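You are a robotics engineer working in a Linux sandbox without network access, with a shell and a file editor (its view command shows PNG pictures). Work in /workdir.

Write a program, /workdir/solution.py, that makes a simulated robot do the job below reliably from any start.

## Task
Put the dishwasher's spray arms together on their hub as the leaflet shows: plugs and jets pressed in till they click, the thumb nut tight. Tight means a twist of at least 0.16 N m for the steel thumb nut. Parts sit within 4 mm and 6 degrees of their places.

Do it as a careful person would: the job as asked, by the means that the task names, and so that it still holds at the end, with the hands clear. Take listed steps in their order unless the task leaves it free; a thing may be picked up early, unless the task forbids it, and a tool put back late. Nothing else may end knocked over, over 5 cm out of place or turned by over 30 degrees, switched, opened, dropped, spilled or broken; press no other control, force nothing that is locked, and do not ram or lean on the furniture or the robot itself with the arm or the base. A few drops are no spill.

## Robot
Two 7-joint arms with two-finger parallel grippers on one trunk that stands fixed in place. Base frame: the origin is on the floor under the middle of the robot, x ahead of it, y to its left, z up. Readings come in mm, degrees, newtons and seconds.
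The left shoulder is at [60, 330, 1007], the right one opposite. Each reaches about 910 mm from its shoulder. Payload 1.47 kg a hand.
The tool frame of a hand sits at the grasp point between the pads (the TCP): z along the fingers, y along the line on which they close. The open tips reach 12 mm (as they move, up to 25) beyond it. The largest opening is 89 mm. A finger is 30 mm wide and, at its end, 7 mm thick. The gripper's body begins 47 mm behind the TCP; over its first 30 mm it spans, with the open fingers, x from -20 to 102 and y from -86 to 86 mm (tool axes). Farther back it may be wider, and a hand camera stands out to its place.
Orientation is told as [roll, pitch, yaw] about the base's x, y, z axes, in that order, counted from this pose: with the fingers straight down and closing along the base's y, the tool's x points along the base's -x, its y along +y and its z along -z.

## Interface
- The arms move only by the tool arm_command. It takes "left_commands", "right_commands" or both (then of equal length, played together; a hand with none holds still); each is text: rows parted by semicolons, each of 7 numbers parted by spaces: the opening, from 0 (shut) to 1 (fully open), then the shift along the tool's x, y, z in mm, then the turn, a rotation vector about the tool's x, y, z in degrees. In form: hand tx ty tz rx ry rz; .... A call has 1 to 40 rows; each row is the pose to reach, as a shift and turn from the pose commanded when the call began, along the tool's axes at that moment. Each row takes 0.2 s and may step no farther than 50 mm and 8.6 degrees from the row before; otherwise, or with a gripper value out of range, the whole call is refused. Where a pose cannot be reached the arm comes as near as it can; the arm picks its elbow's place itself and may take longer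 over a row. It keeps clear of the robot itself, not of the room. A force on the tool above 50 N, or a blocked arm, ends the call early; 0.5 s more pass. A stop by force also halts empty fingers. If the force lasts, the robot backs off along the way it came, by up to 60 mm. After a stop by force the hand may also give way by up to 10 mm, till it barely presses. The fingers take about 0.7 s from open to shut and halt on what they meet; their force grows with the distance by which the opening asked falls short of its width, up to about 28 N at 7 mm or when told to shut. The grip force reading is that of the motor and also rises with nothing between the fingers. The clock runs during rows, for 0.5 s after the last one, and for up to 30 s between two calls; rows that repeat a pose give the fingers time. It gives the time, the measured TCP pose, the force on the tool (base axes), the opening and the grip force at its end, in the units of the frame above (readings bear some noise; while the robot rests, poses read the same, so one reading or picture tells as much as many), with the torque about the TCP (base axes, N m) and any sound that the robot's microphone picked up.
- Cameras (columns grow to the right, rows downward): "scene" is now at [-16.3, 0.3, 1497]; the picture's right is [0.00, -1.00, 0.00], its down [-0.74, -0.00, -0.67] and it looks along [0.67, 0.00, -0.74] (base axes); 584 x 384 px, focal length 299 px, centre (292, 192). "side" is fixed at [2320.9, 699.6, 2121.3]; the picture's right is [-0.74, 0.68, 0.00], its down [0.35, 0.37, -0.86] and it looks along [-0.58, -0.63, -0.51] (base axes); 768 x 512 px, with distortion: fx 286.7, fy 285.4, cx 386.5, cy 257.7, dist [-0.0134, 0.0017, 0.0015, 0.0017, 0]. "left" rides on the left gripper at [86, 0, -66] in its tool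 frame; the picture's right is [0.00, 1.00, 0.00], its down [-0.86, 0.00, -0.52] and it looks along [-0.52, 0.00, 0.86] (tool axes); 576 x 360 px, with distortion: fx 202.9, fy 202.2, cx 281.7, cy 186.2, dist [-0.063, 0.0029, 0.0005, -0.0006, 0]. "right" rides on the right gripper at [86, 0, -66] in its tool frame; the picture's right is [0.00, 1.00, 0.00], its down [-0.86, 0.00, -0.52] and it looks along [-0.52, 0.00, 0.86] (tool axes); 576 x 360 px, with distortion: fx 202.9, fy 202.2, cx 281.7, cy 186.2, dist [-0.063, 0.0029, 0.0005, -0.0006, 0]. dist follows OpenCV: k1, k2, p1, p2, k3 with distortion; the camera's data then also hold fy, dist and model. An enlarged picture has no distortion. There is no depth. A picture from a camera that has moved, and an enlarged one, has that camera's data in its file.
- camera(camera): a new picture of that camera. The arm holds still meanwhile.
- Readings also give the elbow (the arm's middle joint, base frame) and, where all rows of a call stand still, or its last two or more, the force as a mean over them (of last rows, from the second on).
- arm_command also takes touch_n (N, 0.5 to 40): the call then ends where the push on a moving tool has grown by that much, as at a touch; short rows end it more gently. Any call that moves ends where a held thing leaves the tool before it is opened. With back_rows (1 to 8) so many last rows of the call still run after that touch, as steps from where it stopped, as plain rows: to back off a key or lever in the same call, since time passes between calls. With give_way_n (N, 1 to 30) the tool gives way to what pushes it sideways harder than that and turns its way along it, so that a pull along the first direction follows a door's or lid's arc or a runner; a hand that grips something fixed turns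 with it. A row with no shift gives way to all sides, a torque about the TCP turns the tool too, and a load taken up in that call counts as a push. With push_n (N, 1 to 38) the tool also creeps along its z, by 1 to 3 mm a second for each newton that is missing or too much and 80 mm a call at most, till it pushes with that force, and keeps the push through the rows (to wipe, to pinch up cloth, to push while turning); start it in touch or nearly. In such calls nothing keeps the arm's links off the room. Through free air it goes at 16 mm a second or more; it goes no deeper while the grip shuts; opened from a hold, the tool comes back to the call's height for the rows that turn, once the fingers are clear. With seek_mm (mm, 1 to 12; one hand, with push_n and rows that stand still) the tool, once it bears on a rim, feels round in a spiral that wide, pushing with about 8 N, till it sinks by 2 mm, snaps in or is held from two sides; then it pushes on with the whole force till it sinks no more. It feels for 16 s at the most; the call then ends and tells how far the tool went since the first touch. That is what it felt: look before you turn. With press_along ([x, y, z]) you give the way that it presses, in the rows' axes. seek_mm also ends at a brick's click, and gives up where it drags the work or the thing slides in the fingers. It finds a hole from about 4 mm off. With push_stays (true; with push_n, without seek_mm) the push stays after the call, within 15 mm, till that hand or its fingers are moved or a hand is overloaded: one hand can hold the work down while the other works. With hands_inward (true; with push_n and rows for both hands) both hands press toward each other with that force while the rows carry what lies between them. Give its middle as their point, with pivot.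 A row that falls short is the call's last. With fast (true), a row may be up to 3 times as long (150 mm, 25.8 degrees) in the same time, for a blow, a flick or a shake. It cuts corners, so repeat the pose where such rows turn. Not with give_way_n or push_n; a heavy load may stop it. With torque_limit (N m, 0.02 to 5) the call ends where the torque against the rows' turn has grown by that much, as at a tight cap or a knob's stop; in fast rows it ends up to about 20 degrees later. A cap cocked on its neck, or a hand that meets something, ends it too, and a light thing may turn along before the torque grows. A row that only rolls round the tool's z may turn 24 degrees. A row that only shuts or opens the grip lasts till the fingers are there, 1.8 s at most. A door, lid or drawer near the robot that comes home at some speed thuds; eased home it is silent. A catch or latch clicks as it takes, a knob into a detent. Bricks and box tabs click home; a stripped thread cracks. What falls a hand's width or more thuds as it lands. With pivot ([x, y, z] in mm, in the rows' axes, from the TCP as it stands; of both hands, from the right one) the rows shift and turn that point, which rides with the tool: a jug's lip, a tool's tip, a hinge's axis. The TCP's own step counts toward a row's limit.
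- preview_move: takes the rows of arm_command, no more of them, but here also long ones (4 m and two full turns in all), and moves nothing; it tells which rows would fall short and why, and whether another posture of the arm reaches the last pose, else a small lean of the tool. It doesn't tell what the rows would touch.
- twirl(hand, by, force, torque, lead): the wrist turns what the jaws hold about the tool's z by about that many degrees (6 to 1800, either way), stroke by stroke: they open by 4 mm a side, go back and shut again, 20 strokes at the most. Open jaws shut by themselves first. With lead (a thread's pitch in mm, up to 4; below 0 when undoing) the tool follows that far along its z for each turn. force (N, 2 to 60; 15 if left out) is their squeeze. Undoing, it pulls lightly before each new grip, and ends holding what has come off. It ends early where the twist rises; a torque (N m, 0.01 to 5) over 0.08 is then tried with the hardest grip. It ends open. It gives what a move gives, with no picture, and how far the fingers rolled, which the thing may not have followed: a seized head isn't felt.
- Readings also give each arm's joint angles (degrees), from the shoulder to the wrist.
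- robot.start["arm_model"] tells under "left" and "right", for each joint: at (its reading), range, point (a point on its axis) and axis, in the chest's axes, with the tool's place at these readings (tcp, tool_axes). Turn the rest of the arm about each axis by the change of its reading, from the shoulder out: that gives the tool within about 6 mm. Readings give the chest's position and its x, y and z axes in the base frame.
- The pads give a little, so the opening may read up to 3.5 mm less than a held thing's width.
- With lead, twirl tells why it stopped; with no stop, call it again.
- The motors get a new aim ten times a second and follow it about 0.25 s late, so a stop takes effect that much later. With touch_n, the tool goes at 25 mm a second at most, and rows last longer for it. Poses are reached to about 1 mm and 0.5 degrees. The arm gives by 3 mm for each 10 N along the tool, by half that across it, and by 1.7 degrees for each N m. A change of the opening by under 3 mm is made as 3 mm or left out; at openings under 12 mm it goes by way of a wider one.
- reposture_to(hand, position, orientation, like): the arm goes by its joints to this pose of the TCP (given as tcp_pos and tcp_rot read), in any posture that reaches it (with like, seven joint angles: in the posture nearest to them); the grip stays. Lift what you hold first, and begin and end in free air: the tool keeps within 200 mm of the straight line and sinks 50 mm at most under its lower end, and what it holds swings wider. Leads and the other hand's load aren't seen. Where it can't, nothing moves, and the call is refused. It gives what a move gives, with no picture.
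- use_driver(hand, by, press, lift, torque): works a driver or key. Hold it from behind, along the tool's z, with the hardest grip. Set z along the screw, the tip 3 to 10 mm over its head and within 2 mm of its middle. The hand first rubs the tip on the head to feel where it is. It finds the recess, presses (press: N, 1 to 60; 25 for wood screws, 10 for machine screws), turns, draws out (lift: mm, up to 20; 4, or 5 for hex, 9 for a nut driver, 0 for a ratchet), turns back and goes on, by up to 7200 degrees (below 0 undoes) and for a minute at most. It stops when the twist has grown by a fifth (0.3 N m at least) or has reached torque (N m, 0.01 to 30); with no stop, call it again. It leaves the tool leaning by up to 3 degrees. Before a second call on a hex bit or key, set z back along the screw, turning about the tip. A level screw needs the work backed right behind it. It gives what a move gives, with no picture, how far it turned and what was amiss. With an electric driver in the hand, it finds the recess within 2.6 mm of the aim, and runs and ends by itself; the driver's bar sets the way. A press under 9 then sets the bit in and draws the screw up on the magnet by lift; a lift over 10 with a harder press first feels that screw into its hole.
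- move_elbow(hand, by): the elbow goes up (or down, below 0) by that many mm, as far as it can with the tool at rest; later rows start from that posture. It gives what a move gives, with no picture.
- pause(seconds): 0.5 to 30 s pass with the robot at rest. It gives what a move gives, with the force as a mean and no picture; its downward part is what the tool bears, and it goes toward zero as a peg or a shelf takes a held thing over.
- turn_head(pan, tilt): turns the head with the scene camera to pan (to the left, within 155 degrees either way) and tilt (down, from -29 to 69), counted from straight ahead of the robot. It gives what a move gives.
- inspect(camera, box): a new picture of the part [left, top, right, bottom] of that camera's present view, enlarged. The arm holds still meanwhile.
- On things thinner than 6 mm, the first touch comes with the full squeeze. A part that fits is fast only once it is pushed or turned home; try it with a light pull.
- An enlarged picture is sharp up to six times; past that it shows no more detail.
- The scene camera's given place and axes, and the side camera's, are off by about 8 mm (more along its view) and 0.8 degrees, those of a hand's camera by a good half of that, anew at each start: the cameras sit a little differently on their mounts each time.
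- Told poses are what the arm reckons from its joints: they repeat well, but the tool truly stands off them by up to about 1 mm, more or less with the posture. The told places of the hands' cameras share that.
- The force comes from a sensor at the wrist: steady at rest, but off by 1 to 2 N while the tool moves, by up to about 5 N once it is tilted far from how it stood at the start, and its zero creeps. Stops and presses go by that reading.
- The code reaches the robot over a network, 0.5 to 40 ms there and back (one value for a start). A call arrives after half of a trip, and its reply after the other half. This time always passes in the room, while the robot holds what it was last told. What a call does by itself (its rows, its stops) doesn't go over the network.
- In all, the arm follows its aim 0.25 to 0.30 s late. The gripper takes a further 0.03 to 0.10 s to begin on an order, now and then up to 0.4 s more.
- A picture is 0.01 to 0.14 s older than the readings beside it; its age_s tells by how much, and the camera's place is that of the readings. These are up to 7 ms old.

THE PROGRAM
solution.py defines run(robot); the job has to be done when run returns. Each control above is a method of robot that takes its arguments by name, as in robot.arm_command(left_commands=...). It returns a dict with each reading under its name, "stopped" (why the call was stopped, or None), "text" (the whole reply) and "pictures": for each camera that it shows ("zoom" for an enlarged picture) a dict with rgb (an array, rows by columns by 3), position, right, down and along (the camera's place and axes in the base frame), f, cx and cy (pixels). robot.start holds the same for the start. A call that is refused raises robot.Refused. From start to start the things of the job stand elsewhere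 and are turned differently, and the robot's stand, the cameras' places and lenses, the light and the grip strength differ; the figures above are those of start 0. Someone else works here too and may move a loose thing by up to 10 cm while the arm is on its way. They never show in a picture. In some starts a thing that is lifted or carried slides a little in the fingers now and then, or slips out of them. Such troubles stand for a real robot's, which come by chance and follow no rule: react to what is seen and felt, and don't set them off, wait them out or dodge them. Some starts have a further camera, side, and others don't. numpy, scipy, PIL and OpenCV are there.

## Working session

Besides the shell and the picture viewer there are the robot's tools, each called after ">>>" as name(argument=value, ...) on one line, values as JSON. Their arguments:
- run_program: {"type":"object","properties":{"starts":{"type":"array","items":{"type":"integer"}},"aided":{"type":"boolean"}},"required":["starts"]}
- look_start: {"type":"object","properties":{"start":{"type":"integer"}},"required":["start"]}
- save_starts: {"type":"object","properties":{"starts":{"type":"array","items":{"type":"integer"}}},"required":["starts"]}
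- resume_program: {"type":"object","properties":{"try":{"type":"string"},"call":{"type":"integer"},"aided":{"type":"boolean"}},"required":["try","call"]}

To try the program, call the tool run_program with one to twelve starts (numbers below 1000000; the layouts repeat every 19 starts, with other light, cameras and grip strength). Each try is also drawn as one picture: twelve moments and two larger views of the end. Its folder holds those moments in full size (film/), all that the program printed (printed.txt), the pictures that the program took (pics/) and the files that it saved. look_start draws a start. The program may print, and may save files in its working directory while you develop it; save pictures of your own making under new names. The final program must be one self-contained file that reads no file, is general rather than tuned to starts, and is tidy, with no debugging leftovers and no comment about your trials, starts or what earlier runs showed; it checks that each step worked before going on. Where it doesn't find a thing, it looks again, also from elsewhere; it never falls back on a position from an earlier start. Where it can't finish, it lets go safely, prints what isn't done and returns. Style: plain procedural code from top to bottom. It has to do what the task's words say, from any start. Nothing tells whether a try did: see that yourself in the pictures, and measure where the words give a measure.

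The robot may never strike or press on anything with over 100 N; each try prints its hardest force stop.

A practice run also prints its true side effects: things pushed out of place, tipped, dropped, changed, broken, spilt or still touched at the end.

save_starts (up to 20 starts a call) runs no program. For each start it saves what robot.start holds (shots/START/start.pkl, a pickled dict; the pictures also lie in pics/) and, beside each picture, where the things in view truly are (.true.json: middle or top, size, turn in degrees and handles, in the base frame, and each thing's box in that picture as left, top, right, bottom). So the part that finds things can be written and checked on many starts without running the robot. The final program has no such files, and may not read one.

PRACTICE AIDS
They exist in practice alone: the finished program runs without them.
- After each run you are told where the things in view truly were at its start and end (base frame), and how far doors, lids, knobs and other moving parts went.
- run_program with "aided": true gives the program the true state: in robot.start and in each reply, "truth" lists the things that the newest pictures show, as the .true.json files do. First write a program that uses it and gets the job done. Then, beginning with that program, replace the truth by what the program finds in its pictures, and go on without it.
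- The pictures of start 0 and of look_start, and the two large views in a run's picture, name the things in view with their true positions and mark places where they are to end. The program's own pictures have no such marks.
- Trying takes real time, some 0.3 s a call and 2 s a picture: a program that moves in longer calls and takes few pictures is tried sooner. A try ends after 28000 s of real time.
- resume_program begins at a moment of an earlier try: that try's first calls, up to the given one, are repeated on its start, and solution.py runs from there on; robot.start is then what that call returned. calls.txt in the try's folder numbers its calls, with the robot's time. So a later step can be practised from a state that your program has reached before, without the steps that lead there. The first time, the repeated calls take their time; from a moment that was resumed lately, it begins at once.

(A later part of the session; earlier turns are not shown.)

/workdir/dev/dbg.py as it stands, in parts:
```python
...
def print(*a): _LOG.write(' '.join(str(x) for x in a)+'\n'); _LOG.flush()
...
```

>>> run_program(starts=[304002,380003,456004,532005,608006,684007,760008,836009,912010,988012,475003,665004])

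```text
start 304002: the program ran to its end; ended at 842 s after 608 calls; force stops 0; side effects: none; picture: runs/039_start304002/film.png
truly, at the start (base frame, mm): spray arm hub middle [770.0, 124.0, 805.0], turned -95.0 degrees; bearing ring middle [549.0, -192.0, 750.0], turned 15.0 degrees; thick wash arm middle [606.0, 225.0, 763.0], turned -92.0 degrees; thin rinse arm middle [536.0, 228.0, 762.0], turned -92.0 degrees; end plug middle [609.0, -178.0, 761.0], turned 15.0 degrees; end plug middle [627.0, -245.0, 761.0], turned -165.0 degrees; blue rinse jet middle [670.0, -161.0, 758.0], turned 15.0 degrees; blue rinse jet middle [741.0, -214.0, 758.0], turned 15.0 degrees; yellow rinse jet middle [688.0, -228.0, 758.0], turned 15.0 degrees; yellow rinse jet middle [723.0, -147.0, 758.0], turned 15.0 degrees; steel thumb nut middle [568.0, -263.0, 753.0], turned 15.0 degrees; spray arm tray middle [572.0, 227.0, 747.0], turned -92.0 degrees; jet tray middle [650.0, -203.0, 747.0], turned -75.0 degrees
truly, at the end (base frame, mm): spray arm hub middle [745.0, 86.0, 805.0], turned -93.0 degrees; bearing ring middle [745.0, 86.0, 781.0], turned 17.0 degrees; thick wash arm middle [745.0, 86.0, 806.0], turned -92.0 degrees; thin rinse arm middle [745.0, 86.0, 843.0], turned -90.0 degrees; end plug middle [752.0, 295.0, 806.0], turned 178.0 degrees; end plug middle [739.0, -123.0, 806.0], turned -2.0 degrees; blue rinse jet middle [746.0, 256.0, 859.0], turned 13.0 degrees; blue rinse jet middle [744.0, -84.0, 859.0], turned -8.0 degrees; yellow rinse jet middle [745.0, 166.0, 859.0], turned 12.0 degrees; yellow rinse jet middle [744.0, 6.0, 859.0], turned -7.0 degrees; steel thumb nut middle [745.0, 86.0, 871.0], turned -3.0 degrees;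 spray arm tray middle [572.0, 227.0, 747.0], turned -92.0 degrees; jet tray middle [650.0, -203.0, 747.0], turned -75.0 degrees

start 380003: the program ran to its end; ended at 849 s after 609 calls; force stops 0; side effects: none; picture: runs/039_start380003/film.png
truly, at the start (base frame, mm): spray arm hub middle [761.0, 236.0, 805.0], turned -90.0 degrees; bearing ring middle [601.0, -70.0, 750.0], turned -7.0 degrees; thick wash arm middle [606.0, 275.0, 763.0], turned -88.0 degrees; thin rinse arm middle [536.0, 273.0, 762.0], turned -88.0 degrees; end plug middle [662.0, -79.0, 761.0], turned -7.0 degrees; end plug middle [654.0, -148.0, 761.0], turned 173.0 degrees; blue rinse jet middle [725.0, -86.0, 758.0], turned -7.0 degrees; blue rinse jet middle [771.0, -162.0, 758.0], turned -7.0 degrees; yellow rinse jet middle [717.0, -156.0, 758.0], turned -7.0 degrees; yellow rinse jet middle [779.0, -93.0, 758.0], turned -7.0 degrees; steel thumb nut middle [592.0, -143.0, 753.0], turned -7.0 degrees; spray arm tray middle [572.0, 274.0, 747.0], turned -88.0 degrees
truly, at the end (base frame, mm): spray arm hub middle [743.0, 90.0, 805.0], turned -86.0 degrees; bearing ring middle [743.0, 90.0, 781.0], turned -2.0 degrees; thick wash arm middle [743.0, 90.0, 806.0], turned -87.0 degrees; thin rinse arm middle [743.0, 89.0, 843.0], turned -88.0 degrees; end plug middle [733.0, 298.0, 806.0], turned -177.0 degrees; end plug middle [753.0, -119.0, 806.0], turned 3.0 degrees; blue rinse jet middle [748.0, -81.0, 859.0], turned -37.0 degrees; blue rinse jet middle [738.0, 259.0, 859.0], turned -4.0 degrees; yellow rinse jet middle [741.0, 169.0, 859.0], turned -13.0 degrees; yellow rinse jet middle [745.0, 9.0, 859.0], turned -29.0 degrees; steel thumb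 nut middle [743.0, 90.0, 871.0], turned -34.0 degrees; spray arm tray middle [572.0, 274.0, 747.0], turned -88.0 degrees; jet tray middle [691.0, -117.0, 747.0], turned -97.0 degrees

start 456004: the program ran to its end; ended at 853 s after 617 calls; force stops 0; side effects: none; picture: runs/039_start456004/film.png
truly, at the start (base frame, mm): spray arm hub middle [765.0, 196.0, 805.0], turned -99.0 degrees; bearing ring middle [526.0, -57.0, 750.0], turned -2.0 degrees; thick wash arm middle [597.0, 299.0, 763.0], turned -91.0 degrees; thin rinse arm middle [527.0, 301.0, 762.0], turned -91.0 degrees; end plug middle [588.0, -61.0, 761.0], turned -2.0 degrees; end plug middle [586.0, -130.0, 761.0], turned 179.0 degrees; blue rinse jet middle [651.0, -62.0, 758.0], turned -2.0 degrees; blue rinse jet middle [704.0, -134.0, 758.0], turned -2.0 degrees; yellow rinse jet middle [649.0, -132.0, 758.0], turned -2.0 degrees; yellow rinse jet middle [706.0, -64.0, 758.0], turned -2.0 degrees; steel thumb nut middle [524.0, -131.0, 753.0], turned -2.0 degrees; spray arm tray middle [563.0, 300.0, 747.0], turned -91.0 degrees; jet tray middle [620.0, -97.0, 747.0], turned -92.0 degrees
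truly, at the end (base frame, mm): spray arm hub middle [726.0, 89.0, 805.0], turned -97.0 degrees; bearing ring middle [727.0, 88.0, 781.0], turned -3.0 degrees; thick wash arm middle [727.0, 89.0, 806.0], turned -90.0 degrees; thin rinse arm middle [727.0, 88.0, 843.0], turned -90.0 degrees; end plug middle [728.0, 297.0, 806.0], turned 180.0 degrees; end plug middle [727.0, -120.0, 806.0], turned 0.0 degrees; blue rinse jet middle [726.0, -82.0, 859.0], turned -39.0 degrees; blue rinse jet middle [728.0, 258.0, 859.0], turned -5.0 degrees; yellow rinse jet middle [727.0, 168.0, 859.0], turned -14.0 degrees; yellow rinse jet middle [726.0, 8.0, 859.0], turned -30.0 degrees; steel thumb nut middle [726.0, 89.0, 871.0], turned -35.0 degrees; spray arm tray middle [563.0, 300.0, 747.0], turned -91.0 degrees; jet tray middle [620.0, -97.0, 747.0], turned -92.0 degrees

start 532005: the program ran to its end; ended at 855 s after 656 calls; force stops 0; side effects: none; picture: runs/039_start532005/film.png
truly, at the start (base frame, mm): spray arm hub middle [768.0, 110.0, 805.0], turned -97.0 degrees; bearing ring middle [595.0, -185.0, 750.0], turned 0.0 degrees; thick wash arm middle [606.0, 211.0, 763.0], turned -93.0 degrees; thin rinse arm middle [536.0, 214.0, 762.0], turned -93.0 degrees; end plug middle [657.0, -188.0, 761.0], turned -1.0 degrees; end plug middle [656.0, -257.0, 761.0], turned 180.0 degrees; blue rinse jet middle [720.0, -188.0, 758.0], turned 0.0 degrees; blue rinse jet middle [774.0, -258.0, 758.0], turned 0.0 degrees; yellow rinse jet middle [719.0, -258.0, 758.0], turned 0.0 degrees; steel thumb nut middle [594.0, -259.0, 753.0], turned 0.0 degrees; spray arm tray middle [572.0, 213.0, 747.0], turned -93.0 degrees; jet tray middle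 [690.0, -222.0, 747.0], turned -90.0 degrees
truly, at the end (base frame, mm): spray arm hub middle [742.0, 86.0, 805.0], turned -95.0 degrees; bearing ring middle [742.0, 86.0, 781.0], turned 12.0 degrees; thick wash arm middle [742.0, 86.0, 806.0], turned -92.0 degrees; thin rinse arm middle [742.0, 86.0, 843.0], turned -92.0 degrees; end plug middle [751.0, 295.0, 806.0], turned 178.0 degrees; end plug middle [734.0, -122.0, 806.0], turned -2.0 degrees; blue rinse jet middle [749.0, 256.0, 859.0], turned -3.0 degrees; blue rinse jet middle [735.0, -84.0, 859.0], turned -26.0 degrees; yellow rinse jet middle [745.0, 166.0, 859.0], turned -2.0 degrees; yellow rinse jet middle [739.0, 6.0, 859.0], turned -22.0 degrees; steel thumb nut middle [742.0, 86.0, 871.0], turned -19.0 degrees; spray arm tray middle [572.0, 213.0, 747.0], turned -93.0 degrees; jet tray middle [690.0, -221.0, 747.0], turned -90.0 degrees
the thick arm: the thick arm slipped out of the fingers

start 608006: the program ran to its end; ended at 1394 s after 1084 calls; force stops 0; side effects: none; picture: runs/039_start608006/film.png
truly, at the start (base frame, mm): spray arm hub middle [759.0, 129.0, 805.0], turned -87.0 degrees; bearing ring middle [553.0, -102.0, 750.0], turned -4.0 degrees; thick wash arm middle [603.0, 240.0, 763.0], turned -92.0 degrees; thin rinse arm middle [533.0, 243.0, 762.0], turned -92.0 degrees; end plug middle [615.0, -109.0, 761.0], turned -4.0 degrees; end plug middle [610.0, -178.0, 761.0], turned 176.0 degrees; blue rinse jet middle [677.0, -113.0, 758.0], turned -4.0 degrees; blue rinse jet middle [727.0, -187.0, 758.0], turned -4.0 degrees; yellow rinse jet middle [672.0, -183.0, 758.0], turned -4.0 degrees; yellow rinse jet middle [732.0, -117.0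, 758.0], turned -4.0 degrees; steel thumb nut middle [548.0, -176.0, 753.0], turned -4.0 degrees; jet tray middle [645.0, -146.0, 747.0], turned -94.0 degrees; spray arm tray middle [569.0, 242.0, 747.0], turned -92.0 degrees
truly, at the end (base frame, mm): spray arm hub middle [742.0, 87.0, 805.0], turned -91.0 degrees; bearing ring middle [742.0, 87.0, 781.0], turned 0.0 degrees; thick wash arm middle [743.0, 87.0, 806.0], turned -92.0 degrees; thin rinse arm middle [743.0, 87.0, 843.0], turned -91.0 degrees; end plug middle [750.0, 295.0, 806.0], turned 178.0 degrees; end plug middle [736.0, -122.0, 806.0], turned -2.0 degrees; blue rinse jet middle [739.0, -83.0, 859.0], turned -38.0 degrees; blue rinse jet middle [746.0, 257.0, 859.0], turned -4.0 degrees; yellow rinse jet middle [744.0, 167.0, 859.0], turned -12.0 degrees; yellow rinse jet middle [741.0, 7.0, 859.0], turned -28.0 degrees; steel thumb nut middle [742.0, 87.0, 871.0], turned -22.0 degrees; spray arm tray middle [569.0, 242.0, 747.0], turned -92.0 degrees; jet tray middle [645.0, -146.0, 747.0], turned -94.0 degrees

start 684007: the program ran to its end; ended at 855 s after 617 calls; force stops 0; side effects: none; picture: runs/039_start684007/film.png
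truly, at the start (base frame, mm): spray arm hub middle [758.0, 145.0, 805.0], turned -91.0 degrees; bearing ring middle [595.0, -177.0, 750.0], turned -3.0 degrees; thick wash arm middle [606.0, 164.0, 763.0], turned -89.0 degrees; thin rinse arm middle [536.0, 162.0, 762.0], turned -89.0 degrees; end plug middle [657.0, -183.0, 761.0], turned -3.0 degrees; end plug middle [652.0, -252.0, 761.0], turned 177.0 degrees; blue rinse jet middle [719.0, -186.0, 758.0], turned -3.0 degrees; blue rinse jet middle [770.0, -259.0, 758.0], turned -3.0 degrees; yellow rinse jet middle [715.0, -256.0, 758.0], turned -3.0 degrees; yellow rinse jet middle [774.0, -190.0, 758.0], turned -3.0 degrees; steel thumb nut middle [590.0, -251.0, 753.0], turned -3.0 degrees; spray arm tray middle [572.0, 163.0, 747.0], turned -89.0 degrees; jet tray middle [687.0, -220.0, 747.0], turned -93.0 degrees
truly, at the end (base frame, mm): spray arm hub middle [743.0, 87.0, 805.0], turned -84.0 degrees; bearing ring middle [743.0, 87.0, 781.0], turned 12.0 degrees; thick wash arm middle [744.0, 87.0, 806.0], turned -88.0 degrees; thin rinse arm middle [744.0, 87.0, 843.0], turned -87.0 degrees; end plug middle [738.0, 296.0, 806.0], turned -178.0 degrees; end plug middle [750.0, -122.0, 806.0], turned 2.0 degrees; blue rinse jet middle [736.0, 257.0, 859.0], turned -1.0 degrees; blue rinse jet middle [751.0, -83.0, 859.0], turned -22.0 degrees; yellow rinse jet middle [740.0, 167.0, 859.0], turned -2.0 degrees; yellow rinse jet middle [747.0, 7.0, 859.0], turned -19.0 degrees; steel thumb nut middle [743.0, 87.0, 871.0], turned -22.0 degrees; spray arm tray middle [572.0, 163.0, 747.0], turned -89.0 degrees; jet tray middle [687.0, -219.0, 747.0], turned -93.0 degrees
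the bearing ring: the hub is not where it was

start 760008: the program ran to its end; ended at 849 s after 636 calls; force stops 0; side effects: none; picture: runs/039_start760008/film.png
truly, at the start (base frame, mm): spray arm hub middle [768.0, 130.0, 805.0], turned -92.0 degrees; bearing ring middle [535.0, -179.0, 750.0], turned 13.0 degrees; thick wash arm middle [607.0, 185.0, 763.0], turned -86.0 degrees; thin rinse arm middle [537.0, 181.0, 762.0], turned -86.0 degrees; end plug middle [596.0, -168.0, 761.0], turned 13.0 degrees; end plug middle [611.0, -235.0, 761.0], turned -167.0 degrees; blue rinse jet middle [657.0, -153.0, 758.0], turned 13.0 degrees; blue rinse jet middle [726.0, -210.0, 758.0], turned 13.0 degrees; yellow rinse jet middle [673.0, -222.0, 758.0], turned 13.0 degrees; yellow rinse jet middle [711.0, -141.0, 758.0], turned 13.0 degrees; steel thumb nut middle [551.0, -251.0, 753.0], turned 13.0 degrees; spray arm tray middle [573.0, 183.0, 747.0], turned -86.0 degrees; jet tray middle [636.0, -194.0, 747.0], turned -77.0 degrees
truly, at the end (base frame, mm): spray arm hub middle [746.0, 85.0, 805.0], turned -94.0 degrees; bearing ring middle [747.0, 85.0, 781.0], turned 21.0 degrees; thick wash arm middle [747.0, 85.0, 806.0], turned -86.0 degrees; thin rinse arm middle [747.0, 85.0, 843.0], turned -86.0 degrees; end plug middle [730.0, 293.0, 806.0], turned -176.0 degrees; end plug middle [763.0, -123.0, 806.0], turned 4.0 degrees; blue rinse jet middle [734.0, 255.0, 859.0], turned 15.0 degrees; blue rinse jet middle [760.0, -84.0, 859.0], turned -4.0 degrees; yellow rinse jet middle [741.0, 165.0, 859.0], turned 14.0 degrees; yellow rinse jet middle [753.0, 5.0, 859.0], turned -4.0 degrees; steel thumb nut middle [746.0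, 85.0, 871.0], turned -11.0 degrees; spray arm tray middle [573.0, 183.0, 747.0], turned -86.0 degrees; jet tray middle [636.0, -194.0, 747.0], turned -77.0 degrees

start 836009: the program ran to its end; ended at 894 s after 640 calls; force stops 0; side effects: none; picture: runs/039_start836009/film.png
truly, at the start (base frame, mm): spray arm hub middle [776.0, 40.0, 805.0], turned -94.0 degrees; bearing ring middle [527.0, -292.0, 750.0], turned 10.0 degrees; thick wash arm middle [611.0, 80.0, 763.0], turned -86.0 degrees; thin rinse arm middle [541.0, 75.0, 762.0], turned -86.0 degrees; end plug middle [589.0, -284.0, 761.0], turned 9.0 degrees; end plug middle [600.0, -352.0, 761.0], turned -170.0 degrees; blue rinse jet middle [650.0, -273.0, 758.0], turned 10.0 degrees; blue rinse jet middle [716.0, -333.0, 758.0], turned 10.0 degrees; yellow rinse jet middle [662.0, -342.0, 758.0], turned 10.0 degrees; yellow rinse jet middle [705.0, -264.0, 758.0], turned 10.0 degrees; steel thumb nut middle [539.0, -365.0, 753.0], turned 10.0 degrees; spray arm tray middle [577.0, 78.0, 747.0], turned -86.0 degrees; jet tray middle [627.0, -313.0, 747.0], turned -80.0 degrees
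truly, at the end (base frame, mm): spray arm hub middle [753.0, 88.0, 805.0], turned -100.0 degrees; bearing ring middle [753.0, 88.0, 781.0], turned 34.0 degrees; thick wash arm middle [754.0, 87.0, 806.0], turned -86.0 degrees; thin rinse arm middle [754.0, 87.0, 843.0], turned -86.0 degrees; end plug middle [739.0, 295.0, 806.0], turned -176.0 degrees; end plug middle [769.0, -121.0, 806.0], turned 4.0 degrees; blue rinse jet middle [744.0, 257.0, 859.0], turned 22.0 degrees; blue rinse jet middle [765.0, -82.0, 859.0], turned 0.0 degrees; yellow rinse jet middle [759.0, 8.0, 859.0], turned 8.0 degrees; yellow rinse jet middle [749.0, 167.0, 859.0], turned 12.0 degrees; steel thumb nut middle [753.0, 88.0, 871.0], turned 4.0 degrees; jet tray middle [627.0, -313.0, 747.0], turned -80.0 degrees; spray arm tray middle [577.0, 78.0, 747.0], turned -86.0 degrees

start 912010: the program ran to its end; ended at 1164 s after 821 calls; force stops 0; side effects: none; picture: runs/039_start912010/film.png
truly, at the start (base frame, mm): spray arm hub middle [774.0, 89.0, 805.0], turned -83.0 degrees; bearing ring middle [554.0, -294.0, 750.0], turned 24.0 degrees; thick wash arm middle [607.0, 103.0, 763.0], turned -90.0 degrees; thin rinse arm middle [537.0, 104.0, 762.0], turned -90.0 degrees; end plug middle [611.0, -271.0, 761.0], turned 24.0 degrees; end plug middle [640.0, -334.0, 761.0], turned -156.0 degrees; blue rinse jet middle [669.0, -244.0, 758.0], turned 24.0 degrees; blue rinse jet middle [748.0, -285.0, 758.0], turned 24.0 degrees; yellow rinse jet middle [697.0, -308.0, 758.0], turned 24.0 degrees; yellow rinse jet middle [719.0, -222.0, 758.0], turned 24.0 degrees; steel thumb nut middle [584.0, -362.0, 753.0], turned 24.0 degrees; jet tray middle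 [656.0, -289.0, 747.0], turned -66.0 degrees; spray arm tray middle [573.0, 104.0, 747.0], turned -90.0 degrees
truly, at the end (base frame, mm): spray arm hub middle [749.0, 91.0, 805.0], turned -83.0 degrees; bearing ring middle [750.0, 91.0, 781.0], turned 49.0 degrees; thick wash arm middle [749.0, 91.0, 806.0], turned -57.0 degrees; thin rinse arm middle [749.0, 90.0, 843.0], turned -59.0 degrees; end plug middle [634.0, 266.0, 806.0], turned -147.0 degrees; end plug middle [864.0, -83.0, 806.0], turned 33.0 degrees; blue rinse jet middle [836.0, -56.0, 859.0], turned 35.0 degrees; blue rinse jet middle [663.0, 237.0, 859.0], turned 64.0 degrees; yellow rinse jet middle [790.0, 22.0, 859.0], turned 46.0 degrees; yellow rinse jet middle [709.0, 159.0, 859.0], turned 51.0 degrees; steel thumb nut middle [589.0, -315.0, 753.0], turned -73.0 degrees; jet tray middle [656.0, -288.0, 747.0], turned -66.0 degrees; spray arm tray middle [573.0, 104.0, 747.0], turned -90.0 degrees
the thumb nut: the nut slipped out of the fingers
the thumb nut: the nut slipped out of the fingers
the thumb nut: the nut did not get tight
the thumb nut: the stud is not where it was
the thumb nut: the stud is not where it was
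the thumb nut: the stud is not where it was
the thumb nut: the stud is not where it was
Not done: the thumb nut, lining the arms up

start 988012: the program ran to its end; ended at 849 s after 616 calls; force stops 0; side effects: none; picture: runs/039_start988012/film.png
truly, at the start (base frame, mm): spray arm hub middle [771.0, 193.0, 805.0], turned -99.0 degrees; bearing ring middle [567.0, -200.0, 750.0], turned 16.0 degrees; thick wash arm middle [602.0, 224.0, 763.0], turned -93.0 degrees; thin rinse arm middle [532.0, 228.0, 762.0], turned -93.0 degrees; end plug middle [627.0, -186.0, 761.0], turned 16.0 degrees; end plug middle [646.0, -252.0, 761.0], turned -164.0 degrees; blue rinse jet middle [688.0, -168.0, 758.0], turned 16.0 degrees; blue rinse jet middle [760.0, -221.0, 758.0], turned 16.0 degrees; yellow rinse jet middle [707.0, -236.0, 758.0], turned 16.0 degrees; yellow rinse jet middle [741.0, -153.0, 758.0], turned 16.0 degrees; steel thumb nut middle [587.0, -272.0, 753.0], turned 16.0 degrees; jet tray middle [668.0, -210.0, 747.0], turned -74.0 degrees; spray arm tray middle [568.0, 226.0, 747.0], turned -93.0 degrees
truly, at the end (base frame, mm): spray arm hub middle [745.0, 90.0, 805.0], turned -99.0 degrees; bearing ring middle [745.0, 90.0, 781.0], turned 23.0 degrees; thick wash arm middle [745.0, 90.0, 806.0], turned -92.0 degrees; thin rinse arm middle [745.0, 90.0, 843.0], turned -93.0 degrees; end plug middle [754.0, 298.0, 806.0], turned 178.0 degrees; end plug middle [737.0, -119.0, 806.0], turned -2.0 degrees; blue rinse jet middle [753.0, 260.0, 859.0], turned 12.0 degrees; blue rinse jet middle [738.0, -80.0, 859.0], turned -9.0 degrees; yellow rinse jet middle [749.0, 170.0, 859.0], turned 11.0 degrees; yellow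 rinse jet middle [742.0, 10.0, 859.0], turned -8.0 degrees; steel thumb nut middle [745.0, 90.0, 871.0], turned -2.0 degrees; spray arm tray middle [568.0, 226.0, 747.0], turned -93.0 degrees; jet tray middle [668.0, -210.0, 747.0], turned -74.0 degrees

start 475003: the program ran to its end; ended at 877 s after 627 calls; force stops 0; side effects: none; picture: runs/039_start475003/film.png
truly, at the start (base frame, mm): spray arm hub middle [761.0, 236.0, 805.0], turned -90.0 degrees; bearing ring middle [601.0, -70.0, 750.0], turned -7.0 degrees; thick wash arm middle [606.0, 275.0, 763.0], turned -88.0 degrees; thin rinse arm middle [536.0, 273.0, 762.0], turned -88.0 degrees; end plug middle [662.0, -79.0, 761.0], turned -7.0 degrees; end plug middle [654.0, -148.0, 761.0], turned 173.0 degrees; blue rinse jet middle [725.0, -86.0, 758.0], turned -7.0 degrees; blue rinse jet middle [771.0, -162.0, 758.0], turned -7.0 degrees; yellow rinse jet middle [717.0, -156.0, 758.0], turned -7.0 degrees; yellow rinse jet middle [779.0, -93.0, 758.0], turned -7.0 degrees; steel thumb nut middle [592.0, -143.0, 753.0], turned -7.0 degrees; jet tray middle [691.0, -118.0, 747.0], turned -97.0 degrees; spray arm tray middle [572.0, 274.0, 747.0], turned -88.0 degrees
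truly, at the end (base frame, mm): spray arm hub middle [743.0, 91.0, 805.0], turned -88.0 degrees; bearing ring middle [743.0, 91.0, 781.0], turned -4.0 degrees; thick wash arm middle [744.0, 91.0, 806.0], turned -88.0 degrees; thin rinse arm middle [743.0, 91.0, 843.0], turned -88.0 degrees; end plug middle [736.0, 300.0, 806.0], turned -178.0 degrees; end plug middle [751.0, -117.0, 806.0], turned 2.0 degrees; blue rinse jet middle [750.0, -79.0, 859.0], turned -35.0 degrees; blue rinse jet middle [736.0, 261.0, 859.0], turned -5.0 degrees; yellow rinse jet middle [740.0, 171.0, 859.0], turned -15.0 degrees; yellow rinse jet middle [746.0, 11.0, 859.0], turned -30.0 degrees; steel thumb nut middle [743.0, 91.0, 871.0], turned -30.0 degrees; spray arm tray middle [572.0, 274.0, 747.0], turned -88.0 degrees

start 665004: the program ran to its end; ended at 849 s after 630 calls; force stops 0; side effects: none; picture: runs/039_start665004/film.png
truly, at the start (base frame, mm): spray arm hub middle [765.0, 196.0, 805.0], turned -99.0 degrees; bearing ring middle [526.0, -57.0, 750.0], turned -2.0 degrees; thick wash arm middle [597.0, 299.0, 763.0], turned -91.0 degrees; thin rinse arm middle [527.0, 301.0, 762.0], turned -91.0 degrees; end plug middle [588.0, -61.0, 761.0], turned -2.0 degrees; end plug middle [586.0, -130.0, 761.0], turned 179.0 degrees; blue rinse jet middle [651.0, -62.0, 758.0], turned -2.0 degrees; blue rinse jet middle [704.0, -134.0, 758.0], turned -2.0 degrees; yellow rinse jet middle [649.0, -132.0, 758.0], turned -2.0 degrees; yellow rinse jet middle [706.0, -64.0, 758.0], turned -2.0 degrees; steel thumb nut middle [524.0, -131.0, 753.0], turned -2.0 degrees; jet tray middle [620.0, -97.0, 747.0], turned -92.0 degrees; spray arm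 tray middle [563.0, 300.0, 747.0], turned -91.0 degrees
truly, at the end (base frame, mm): spray arm hub middle [727.0, 88.0, 805.0], turned -102.0 degrees; bearing ring middle [728.0, 88.0, 781.0], turned -2.0 degrees; thick wash arm middle [728.0, 88.0, 806.0], turned -91.0 degrees; thin rinse arm middle [728.0, 87.0, 843.0], turned -90.0 degrees; end plug middle [730.0, 296.0, 806.0], turned 179.0 degrees; end plug middle [726.0, -121.0, 806.0], turned -1.0 degrees; blue rinse jet middle [727.0, -83.0, 859.0], turned -39.0 degrees; blue rinse jet middle [728.0, 257.0, 859.0], turned -4.0 degrees; yellow rinse jet middle [728.0, 167.0, 859.0], turned -12.0 degrees; yellow rinse jet middle [727.0, 7.0, 859.0], turned -29.0 degrees; steel thumb nut middle [727.0, 88.0, 871.0], turned -32.0 degrees; spray arm tray middle [563.0, 300.0, 747.0], turned -91.0 degrees; jet tray middle [620.0, -97.0, 747.0], turned -92.0 degrees
```

```bash
cd /workdir; cat > dev/cl.py <<'EOF'
import sys,itertools
L=[l.split() for l in open(sys.argv[1]+'/calls.txt') if l[0].isdigit()]
a,b=int(sys.argv[2]),int(sys.argv[3])
out=[]
for k,g in itertools.groupby([l for l in L if a<=int(l[0])<=b],key=lambda l:l[3]):
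    g=list(g); out.append(f"{g[0][0]}:{k[:3]}x{len(g)}")
print(' '.join(out))
EOF
python3 dev/cl.py runs/039_start912010 430 900; echo; python3 dev/cl.py runs/039_start608006 400 1100; ls runs/039_start912010/pics | grep png | tail -75 | tr '\n' ' '
```

```text
430:armx4 434:insx1 435:armx1 436:repx2 438:armx1 439:insx1 440:armx2 442:insx1 443:armx7 450:insx1 451:armx7 458:repx2 460:armx1 461:insx2 463:repx2 465:armx1 466:insx1 467:repx1 468:armx1 469:insx1 470:armx4 474:insx1 475:armx2 477:repx1 478:armx1 479:insx2 481:repx2 483:armx1 484:insx1 485:repx1 486:armx1 487:insx1 488:armx4 492:insx1 493:armx2 495:repx1 496:armx1 497:insx2 499:repx2 501:armx1 502:insx1 503:repx1 504:armx1 505:insx1 506:armx4 510:insx1 511:armx1 512:movx2 514:armx1 515:repx1 516:armx1 517:insx2 519:armx2 521:insx1 522:armx190 712:repx1 713:armx1 714:insx2 716:armx2 718:insx1 719:armx5 724:repx4 728:armx1 729:insx3 732:repx1 733:armx1 734:insx3 737:repx5 742:armx1 743:insx2 745:armx2 747:insx1 748:armx5 753:repx4 757:armx1 758:insx3 761:repx1 762:armx1 763:insx3 766:repx5 771:armx1 772:insx2 774:armx2 776:insx1 777:armx5 782:repx4 786:armx1 787:insx3 790:repx1 791:armx1 792:insx3 795:repx5 800:armx1 801:insx2 803:armx2 805:insx1 806:armx5 811:repx3 814:armx5 819:repx1

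400:armx3 403:insx1 404:armx1 405:repx1 406:armx1 407:insx1 408:armx2 410:insx1 411:armx7 418:insx1 419:armx7 426:repx2 428:armx1 429:insx2 431:repx2 433:armx1 434:insx1 435:armx1 436:insx1 437:armx4 441:insx1 442:armx1 443:repx2 445:armx1 446:insx1 447:armx2 449:insx1 450:armx7 457:insx1 458:armx7 465:insx1 466:armx7 473:repx2 475:armx1 476:insx2 478:repx1 479:armx1 480:insx1 481:repx1 482:armx1 483:insx1 484:armx4 488:insx1 489:armx1 490:movx2 492:armx1 493:repx1 494:armx1 495:insx2 497:armx2 499:insx1 500:armx558 1058:repx5 1063:armx1 1064:insx3 1067:repx1 1068:armx7 1075:repx2 1077:armx1 1078:insx3 1081:repx2
354_zoom.png 362_zoom.png 374_zoom.png 375_zoom.png 379_zoom.png 381_zoom.png 387_zoom.png 392_zoom.png 395_zoom.png 404_zoom.png 416_zoom.png 417_zoom.png 422_zoom.png 424_zoom.png 429_zoom.png 434_zoom.png 437_zoom.png 446_zoom.png 455_zoom.png 467_zoom.png 468_zoom.png 472_zoom.png 474_zoom.png 479_zoom.png 484_zoom.png 487_zoom.png 496_zoom.png 507_zoom.png 508_zoom.png 512_zoom.png 515_zoom.png 521_zoom.png 526_zoom.png 527_zoom.png 531_zoom.png 534_zoom.png 539_zoom.png 544_zoom.png 545_zoom.png 550_zoom.png 553_zoom.png 558_zoom.png 567_zoom.png 568_zoom.png 571_zoom.png 775_zoom.png 776_zoom.png 779_zoom.png 790_zoom.png 791_zoom.png 792_zoom.png 795_zoom.png 796_zoom.png 797_zoom.png 804_zoom.png 805_zoom.png 808_zoom.png 820_zoom.png 821_zoom.png 822_zoom.png 825_zoom.png 826_zoom.png 827_zoom.png 834_zoom.png 835_zoom.png 838_zoom.png 849_zoom.png 850_zoom.png 851_zoom.png 854_zoom.png 855_zoom.png 856_zoom.png 863_zoom.png 864_zoom.png 867_zoom.png 
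```

```bash
cd /workdir && cat > dev/mm.py <<'EOF'
import sys
from PIL import Image, ImageDraw
d=sys.argv[1]; n=sys.argv[2:]
W,H=432,270; C=4
M=Image.new('RGB',(W*C,H*((len(n)+C-1)//C)))
for i,k in enumerate(n):
    im=Image.open(f'{d}/pics/{k}_zoom.png').convert('RGB').resize((W,H)); ImageDraw.Draw(im).text((5,5),k,fill='red')
    M.paste(im,((i%C)*W,(i//C)*H))
M.save('/tmp/m.png')
EOF
python3 dev/mm.py runs/039_start912010 508 521 527 539 545 553 558 568 571 776 779 808; sed -n '520,540p;700,722p' runs/039_start912010/calls.txt | awk '{printf "%s:%s ",$1,$2}'; echo;  sed -n '498,1060p' runs/039_start608006/calls.txt | awk '{printf "%.0f ",($2-p)*10; p=$2}'
```

```text
520:601.2 521:601.2 522:602.2 523:603.2 524:604.1 525:605.8 526:609.4 527:610.3 528:613.8 529:614.9 530:618.9 531:619.8 532:623.2 533:624.6 534:628.6 535:629.5 536:632.9 537:634.0 538:637.9 539:638.9 540:642.2 700:1019.5 701:1021.4 702:1025.4 703:1026.3 704:1029.6 705:1030.8 706:1034.7 707:1035.7 708:1037.8 709:1038.9 710:1041.7 711:1042.6 712:1044.2 713:1045.1 714:1045.1 715:1045.2 716:1046.8 717:1047.7 718:1047.8 719:1048.8 720:1049.7 721:1050.6 722:1053.0 
6045 0 11 9 10 13 36 9 34 12 32 14 19 10 12 12 11 12 12 12 11 12 12 11 12 12 11 12 12 12 9 24 12 32 10 17 15 20 12 12 11 12 12 11 12 12 12 11 12 12 12 11 12 11 26 20 30 9 18 15 12 12 11 12 12 11 12 12 12 11 12 12 11 12 12 12 9 26 15 34 10 18 12 11 12 12 12 11 12 12 11 12 12 12 11 12 12 12 11 10 26 9 37 9 18 15 12 12 11 12 12 12 11 12 12 11 12 12 12 11 12 12 9 24 12 32 10 18 17 12 12 11 12 12 12 11 12 12 11 12 12 12 11 12 12 26 23 16 38 11 22 9 12 12 12 11 12 20 11 12 12 12 11 12 12 11 12 12 26 26 9 32 9 18 10 12 11 12 12 12 11 12 12 12 11 12 12 11 12 12 11 10 26 12 29 10 19 12 12 12 11 12 12 12 11 12 12 11 12 12 12 11 12 12 9 26 15 33 10 19 18 12 11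 12 12 12 11 12 12 11 20 12 12 11 12 12 11 26 24 10 30 10 18 11 12 12 12 11 12 12 12 11 12 12 11 12 12 12 11 12 10 23 10 29 10 18 9 12 12 12 11 12 12 12 11 12 12 11 12 12 12 11 12 10 24 9 30 10 17 15 12 12 12 11 12 12 12 11 12 12 11 12 12 12 11 12 10 23 10 30 10 19 10 12 12 11 12 12 11 12 12 12 11 12 12 12 11 12 12 9 26 12 30 10 18 12 11 12 12 12 11 12 12 11 12 12 12 11 12 12 11 12 10 26 9 28 10 18 12 11 12 12 11 12 12 12 11 12 12 11 12 12 12 11 12 10 26 9 31 12 17 12 12 11 12 12 11 12 12 12 11 12 12 12 11 12 12 11 10 24 15 30 9 18 12 11 12 12 12 11 12 12 11 12 12 12 11 12 12 12 11 10 26 12 34 10 20 12 11 12 12 12 11 12 12 11 12 12 12 11 12 12 11 12 10 24 12 29 10 18 9 12 12 12 11 12 12 11 12 12 12 11 12 12 12 11 12 10 24 15 30 10 19 12 12 11 12 12 12 12 11 12 12 11 12 12 12 11 12 12 9 24 12 31 10 19 12 12 11 12 12 12 11 12 12 12 11 12 12 12 11 12 12 10 23 12 33 9 18 12 11 12 12 12 11 12 12 12 11 12 12 12 11 12 12 11 10 26 12 22 10 14 12 12 11 20 12 11 12 12 12 11 12 12 11 12 12 12 17 12 23 12 12 
```

View /tmp/m.png

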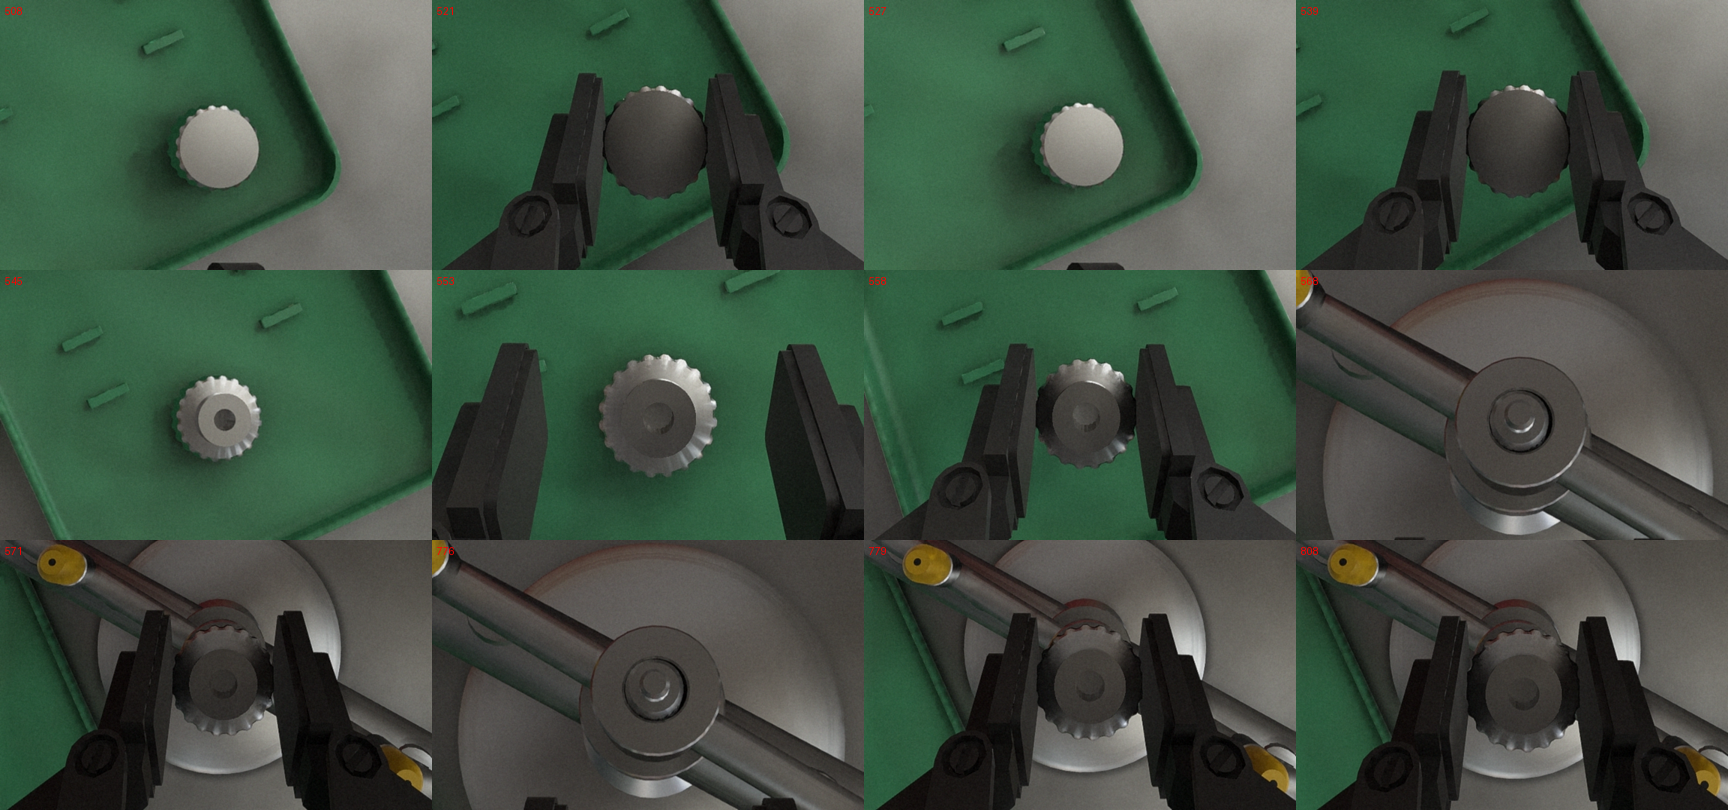

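```bash
cd /workdir && cat dev/res.py dev/build.sh; sed -n 1,48p dev/dbg.py | cut -c1-260; cat dev/L.sh
```

```text
"""res.py RUN CALL codefile : builds a solution.py that resumes with the program's state at that call"""
import sys,glob,pickle,base64,subprocess
run,n,code=sys.argv[1],int(sys.argv[2]),open(sys.argv[3]).read()
d=glob.glob(f'/workdir/runs/{run}*')[0]
R=[r for r in pickle.load(open(d+'/rec.pkl','rb')) if r['n']<=n]
st=R[-1]['state']
src=f'''
import base64 as _b64
def _run(robot):
    fresh_state(robot)
    state.update(_pk.loads(_b64.b64decode({base64.b64encode(pickle.dumps(st))!r})))
    _D['n']={n}
    call('pause',seconds=0.5)
    for h in ('left','right'):
        state['opening'][h]=0 if state['held'][h] else float(reading(h,'gripper_width'))
'''+''.join('    '+l+'\n' for l in code.split('\n'))
open('/tmp/extra.py','w').write(src)
subprocess.run(['/workdir/dev/build.sh','/tmp/extra.py']); print('state from call',R[-1]['n'],R[-1]['tag'],d)
#!/bin/bash
cd /workdir; if [ "$1" = final ]; then cat src/*.py > solution.py; else cat src/*.py dev/dbg.py $1 > solution.py; fi; python3 -m py_compile solution.py


# ================= practice-only logging
import pickle as _pk, traceback as _tb, builtins as _b, time as _time, inspect as _ins
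np.set_printoptions(suppress=True,precision=1,linewidth=200)
_LOG=open('log.txt','w'); _REC=[]; _D={'n':0,'truth':[],'seen':{},'depth':0}
def print(*a): _LOG.write(' '.join(str(x) for x in a)+'\n'); _LOG.flush()
_NM={'hub':'hub','ring':'ring','thick arm':'thick','thin arm':'thin','plug':'plug','blue jet':'blue','yellow jet':'yellow','nut':'nut'}
def _tr(name,mid):
    T=[t for t in _D['truth'] if _NM[name] in t['name']]
    if not T: return 'no truth'
    t=min(T,key=lambda t:np.linalg.norm(np.array(t['centre'])-mid)); return f"err={mid-t['centre']} tyaw={t['yaw']} tilt={t['tilt']}"
_call=call
def call(control,**k):
    _D['n']+=1
    try: r=_call(control,**k)
    except Exception as e: print(f"  #{_D['n']} {control} REFUSED {e}"); raise
    if 'truth' in r and r.get('pictures'):
        _D['truth']=r['truth']
        for t in r['truth']:
            if 'tray' in t['name'] or 'hub' in t['name'] or 'leaflet' in t['name']:
                o=_D['seen'].get(t['name'])
                if o is not None and np.abs(np.array(o)-t['centre']).max()>3: print('!! moved',t['name'],o,t['centre'],t['yaw'])
                _D['seen'][t['name']]=t['centre']
    if control not in('inspect','camera'):
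        ex=' | '.join(l[:230] for l in r['text'].split('\n') if not l.startswith(('left_','right_','time_s','chest','head pan','left joints allow','right joints allow','stops so far','left joints','right joints')))
        for h in('left','right'):
            if h+'_commands' in k or k.get('hand')==h:
                f=lambda v:' '.join(f'{x:g}' for x in v)
                print(f"  #{_D['n']} t={r['time_s']} {h[0]} p={f(r[h+'_tcp_pos'])} r={f(r[h+'_tcp_rot'])} F={f(r[h+'_ft_force'])} T={f(r[h+'_torque'])} w={r[h+'_gripper_width']} j={f(np.round(r[h+'_joint angles']))} {'' if control=='arm_command' else control} 
    else: _D['pic']={a:b for a,b in list(r['pictures'].values())[0].items() if a!='rgb'}
    return r
_look=look
def look(hand,at=None,half=None,into_hand=False):
    v=_look(hand,at,half,into_hand); fr=_ins.stack()
    _REC.append(dict(n=_D['n'],h=hand,tag=fr[1].function,up=[f.function for f in fr[2:7]],cam=_D['pic'],pose=pose(hand),w=float(reading(hand,'gripper_width')),truth=_D['truth'],zoom=True,into=into_hand,fits=[],
        state=_pk.loads(_pk.dumps({k:x for k,x in state.items() if k not in('robot','readings')}))))
    v['rec']=_REC[-1]; return v
_fit=fit
def fit(view,shape,p,R,freedom,screens=(),**k):
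    o=_fit(view,shape,p,R,freedom,screens,**k); view['rec']['fits'].append(dict(q=o[0],p=o[1],R=o[2],p0=p,R0=R,shape=shape,screens=list(screens))); _D['q']=_D.get('q',[])[-3:]+[round(float(o[0]),2)]; _D['qs'].append(round(float(o[0]),2)); return o
_D['qs']=[]
def _wrap(name,tell):
    f=globals()[name]
    def g(*a,**k):
        _D['qs']=[]; o=None
        try:
            o=f(*a,**k); return o
#!/bin/bash
# L.sh run from to [width]: calls from..to, short form
d=$(ls -d /workdir/runs/$1* | head -1); awk -v a=$2 -v b=$3 '{ if ($1 ~ /^#/) n=substr($1,2)+0; if (n>=a && n<=b) print }' $d/log.txt | sed -E 's/ t=[0-9.]+//; s/stopped in row ([0-9]+) \([a-z ]+\): the (force on the tool changed|torque grew).*/STOP\1 \2/' | ( [ -z "$T" ] && sed -E 's/ T=[^w]* w=/ w=/' || cat ) | ( [ -z "$J" ] && sed -E 's/ j=[-0-9 ]*/ /' || cat ) | cut -c1-${4:-170}
```

```bash
cd /workdir && cp -r src bak/src_039 && dev/build.sh && tail -12 dev/dbg.py | cut -c1-200
```

```text
_creep=creep
def creep(h,p,R,d,st):
    _D['pokes']=_D.get('pokes',0)+1 if st==(3,0) else 0; _creep(h,p,R,d,st)
_wrap('place_for_hub',lambda o,v:o)
_attempt=attempt
def attempt(what,step,*a):
    print('==',what,'#',_D['n'],'cpu',round(_time.process_time())); o=_attempt(what,step,*a); _pk.dump(_REC,open('rec.pkl','wb')); return o
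_run=run
def run(robot):
    try: _run(robot)
    except Exception: print(_tb.format_exc())
    _pk.dump(_REC,open('rec.pkl','wb')); print('== end #',_D['n'],'cpu',round(_time.process_time()))
```

>>> run_program(starts=[608006,912010], aided=true)

```text
start 608006: the program ran to its end; ended at 1377 s after 1078 calls; force stops 0; side effects: none; picture: runs/040_start608006/film.png
truly, at the start (base frame, mm): spray arm hub middle [759.0, 129.0, 805.0], turned -87.0 degrees; bearing ring middle [553.0, -102.0, 750.0], turned -4.0 degrees; thick wash arm middle [603.0, 240.0, 763.0], turned -92.0 degrees; thin rinse arm middle [533.0, 243.0, 762.0], turned -92.0 degrees; end plug middle [615.0, -109.0, 761.0], turned -4.0 degrees; end plug middle [610.0, -178.0, 761.0], turned 176.0 degrees; blue rinse jet middle [677.0, -113.0, 758.0], turned -4.0 degrees; blue rinse jet middle [727.0, -187.0, 758.0], turned -4.0 degrees; yellow rinse jet middle [672.0, -183.0, 758.0], turned -4.0 degrees; yellow rinse jet middle [732.0, -117.0, 758.0], turned -4.0 degrees; steel thumb nut middle [548.0, -176.0, 753.0], turned -4.0 degrees; jet tray middle [645.0, -146.0, 747.0], turned -94.0 degrees; spray arm tray middle [569.0, 242.0, 747.0], turned -92.0 degrees
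truly, at the end (base frame, mm): spray arm hub middle [743.0, 80.0, 805.0], turned -87.0 degrees; bearing ring middle [744.0, 79.0, 781.0], turned -3.0 degrees; thick wash arm middle [744.0, 80.0, 806.0], turned -92.0 degrees; thin rinse arm middle [744.0, 80.0, 843.0], turned -93.0 degrees; end plug middle [752.0, 288.0, 806.0], turned 178.0 degrees; end plug middle [736.0, -129.0, 806.0], turned -2.0 degrees; blue rinse jet middle [735.0, -90.0, 859.0], turned -40.0 degrees; blue rinse jet middle [753.0, 249.0, 859.0], turned -6.0 degrees; yellow rinse jet middle [748.0, 159.0, 859.0], turned -15.0 degrees; yellow rinse jet middle [740.0, 0.0, 859.0], turned -30.0 degrees; steel thumb nut middle [743.0, 80.0, 871.0], turned -21.0 degrees; spray arm tray middle [569.0, 242.0, 747.0], turned -92.0 degrees; jet tray middle [646.0, -146.0, 747.0], turned -94.0 degrees

start 912010: the program ran to its end; ended at 848 s after 632 calls; force stops 0; side effects: none; picture: runs/040_start912010/film.png
truly, at the start (base frame, mm): spray arm hub middle [774.0, 89.0, 805.0], turned -83.0 degrees; bearing ring middle [554.0, -294.0, 750.0], turned 24.0 degrees; thick wash arm middle [607.0, 103.0, 763.0], turned -90.0 degrees; thin rinse arm middle [537.0, 104.0, 762.0], turned -90.0 degrees; end plug middle [611.0, -271.0, 761.0], turned 24.0 degrees; end plug middle [640.0, -334.0, 761.0], turned -156.0 degrees; blue rinse jet middle [669.0, -244.0, 758.0], turned 24.0 degrees; blue rinse jet middle [748.0, -285.0, 758.0], turned 24.0 degrees; yellow rinse jet middle [697.0, -308.0, 758.0], turned 24.0 degrees; yellow rinse jet middle [719.0, -222.0, 758.0], turned 24.0 degrees; steel thumb nut middle [584.0, -362.0, 753.0], turned 24.0 degrees; jet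 tray middle [656.0, -289.0, 747.0], turned -66.0 degrees; spray arm tray middle [573.0, 104.0, 747.0], turned -90.0 degrees
truly, at the end (base frame, mm): spray arm hub middle [750.0, 92.0, 805.0], turned -81.0 degrees; bearing ring middle [750.0, 92.0, 781.0], turned 48.0 degrees; thick wash arm middle [750.0, 92.0, 806.0], turned -89.0 degrees; thin rinse arm middle [750.0, 91.0, 843.0], turned -90.0 degrees; end plug middle [748.0, 301.0, 806.0], turned -179.0 degrees; end plug middle [753.0, -117.0, 806.0], turned 1.0 degrees; blue rinse jet middle [751.0, -79.0, 859.0], turned 4.0 degrees; blue rinse jet middle [749.0, 261.0, 859.0], turned 33.0 degrees; yellow rinse jet middle [750.0, 171.0, 859.0], turned 27.0 degrees; yellow rinse jet middle [751.0, 11.0, 859.0], turned 12.0 degrees; steel thumb nut middle [750.0, 92.0, 871.0], turned 18.0 degrees; jet tray middle [656.0, -288.0, 747.0], turned -66.0 degrees; spray arm tray middle [573.0, 104.0, 747.0], turned -90.0 degrees
```

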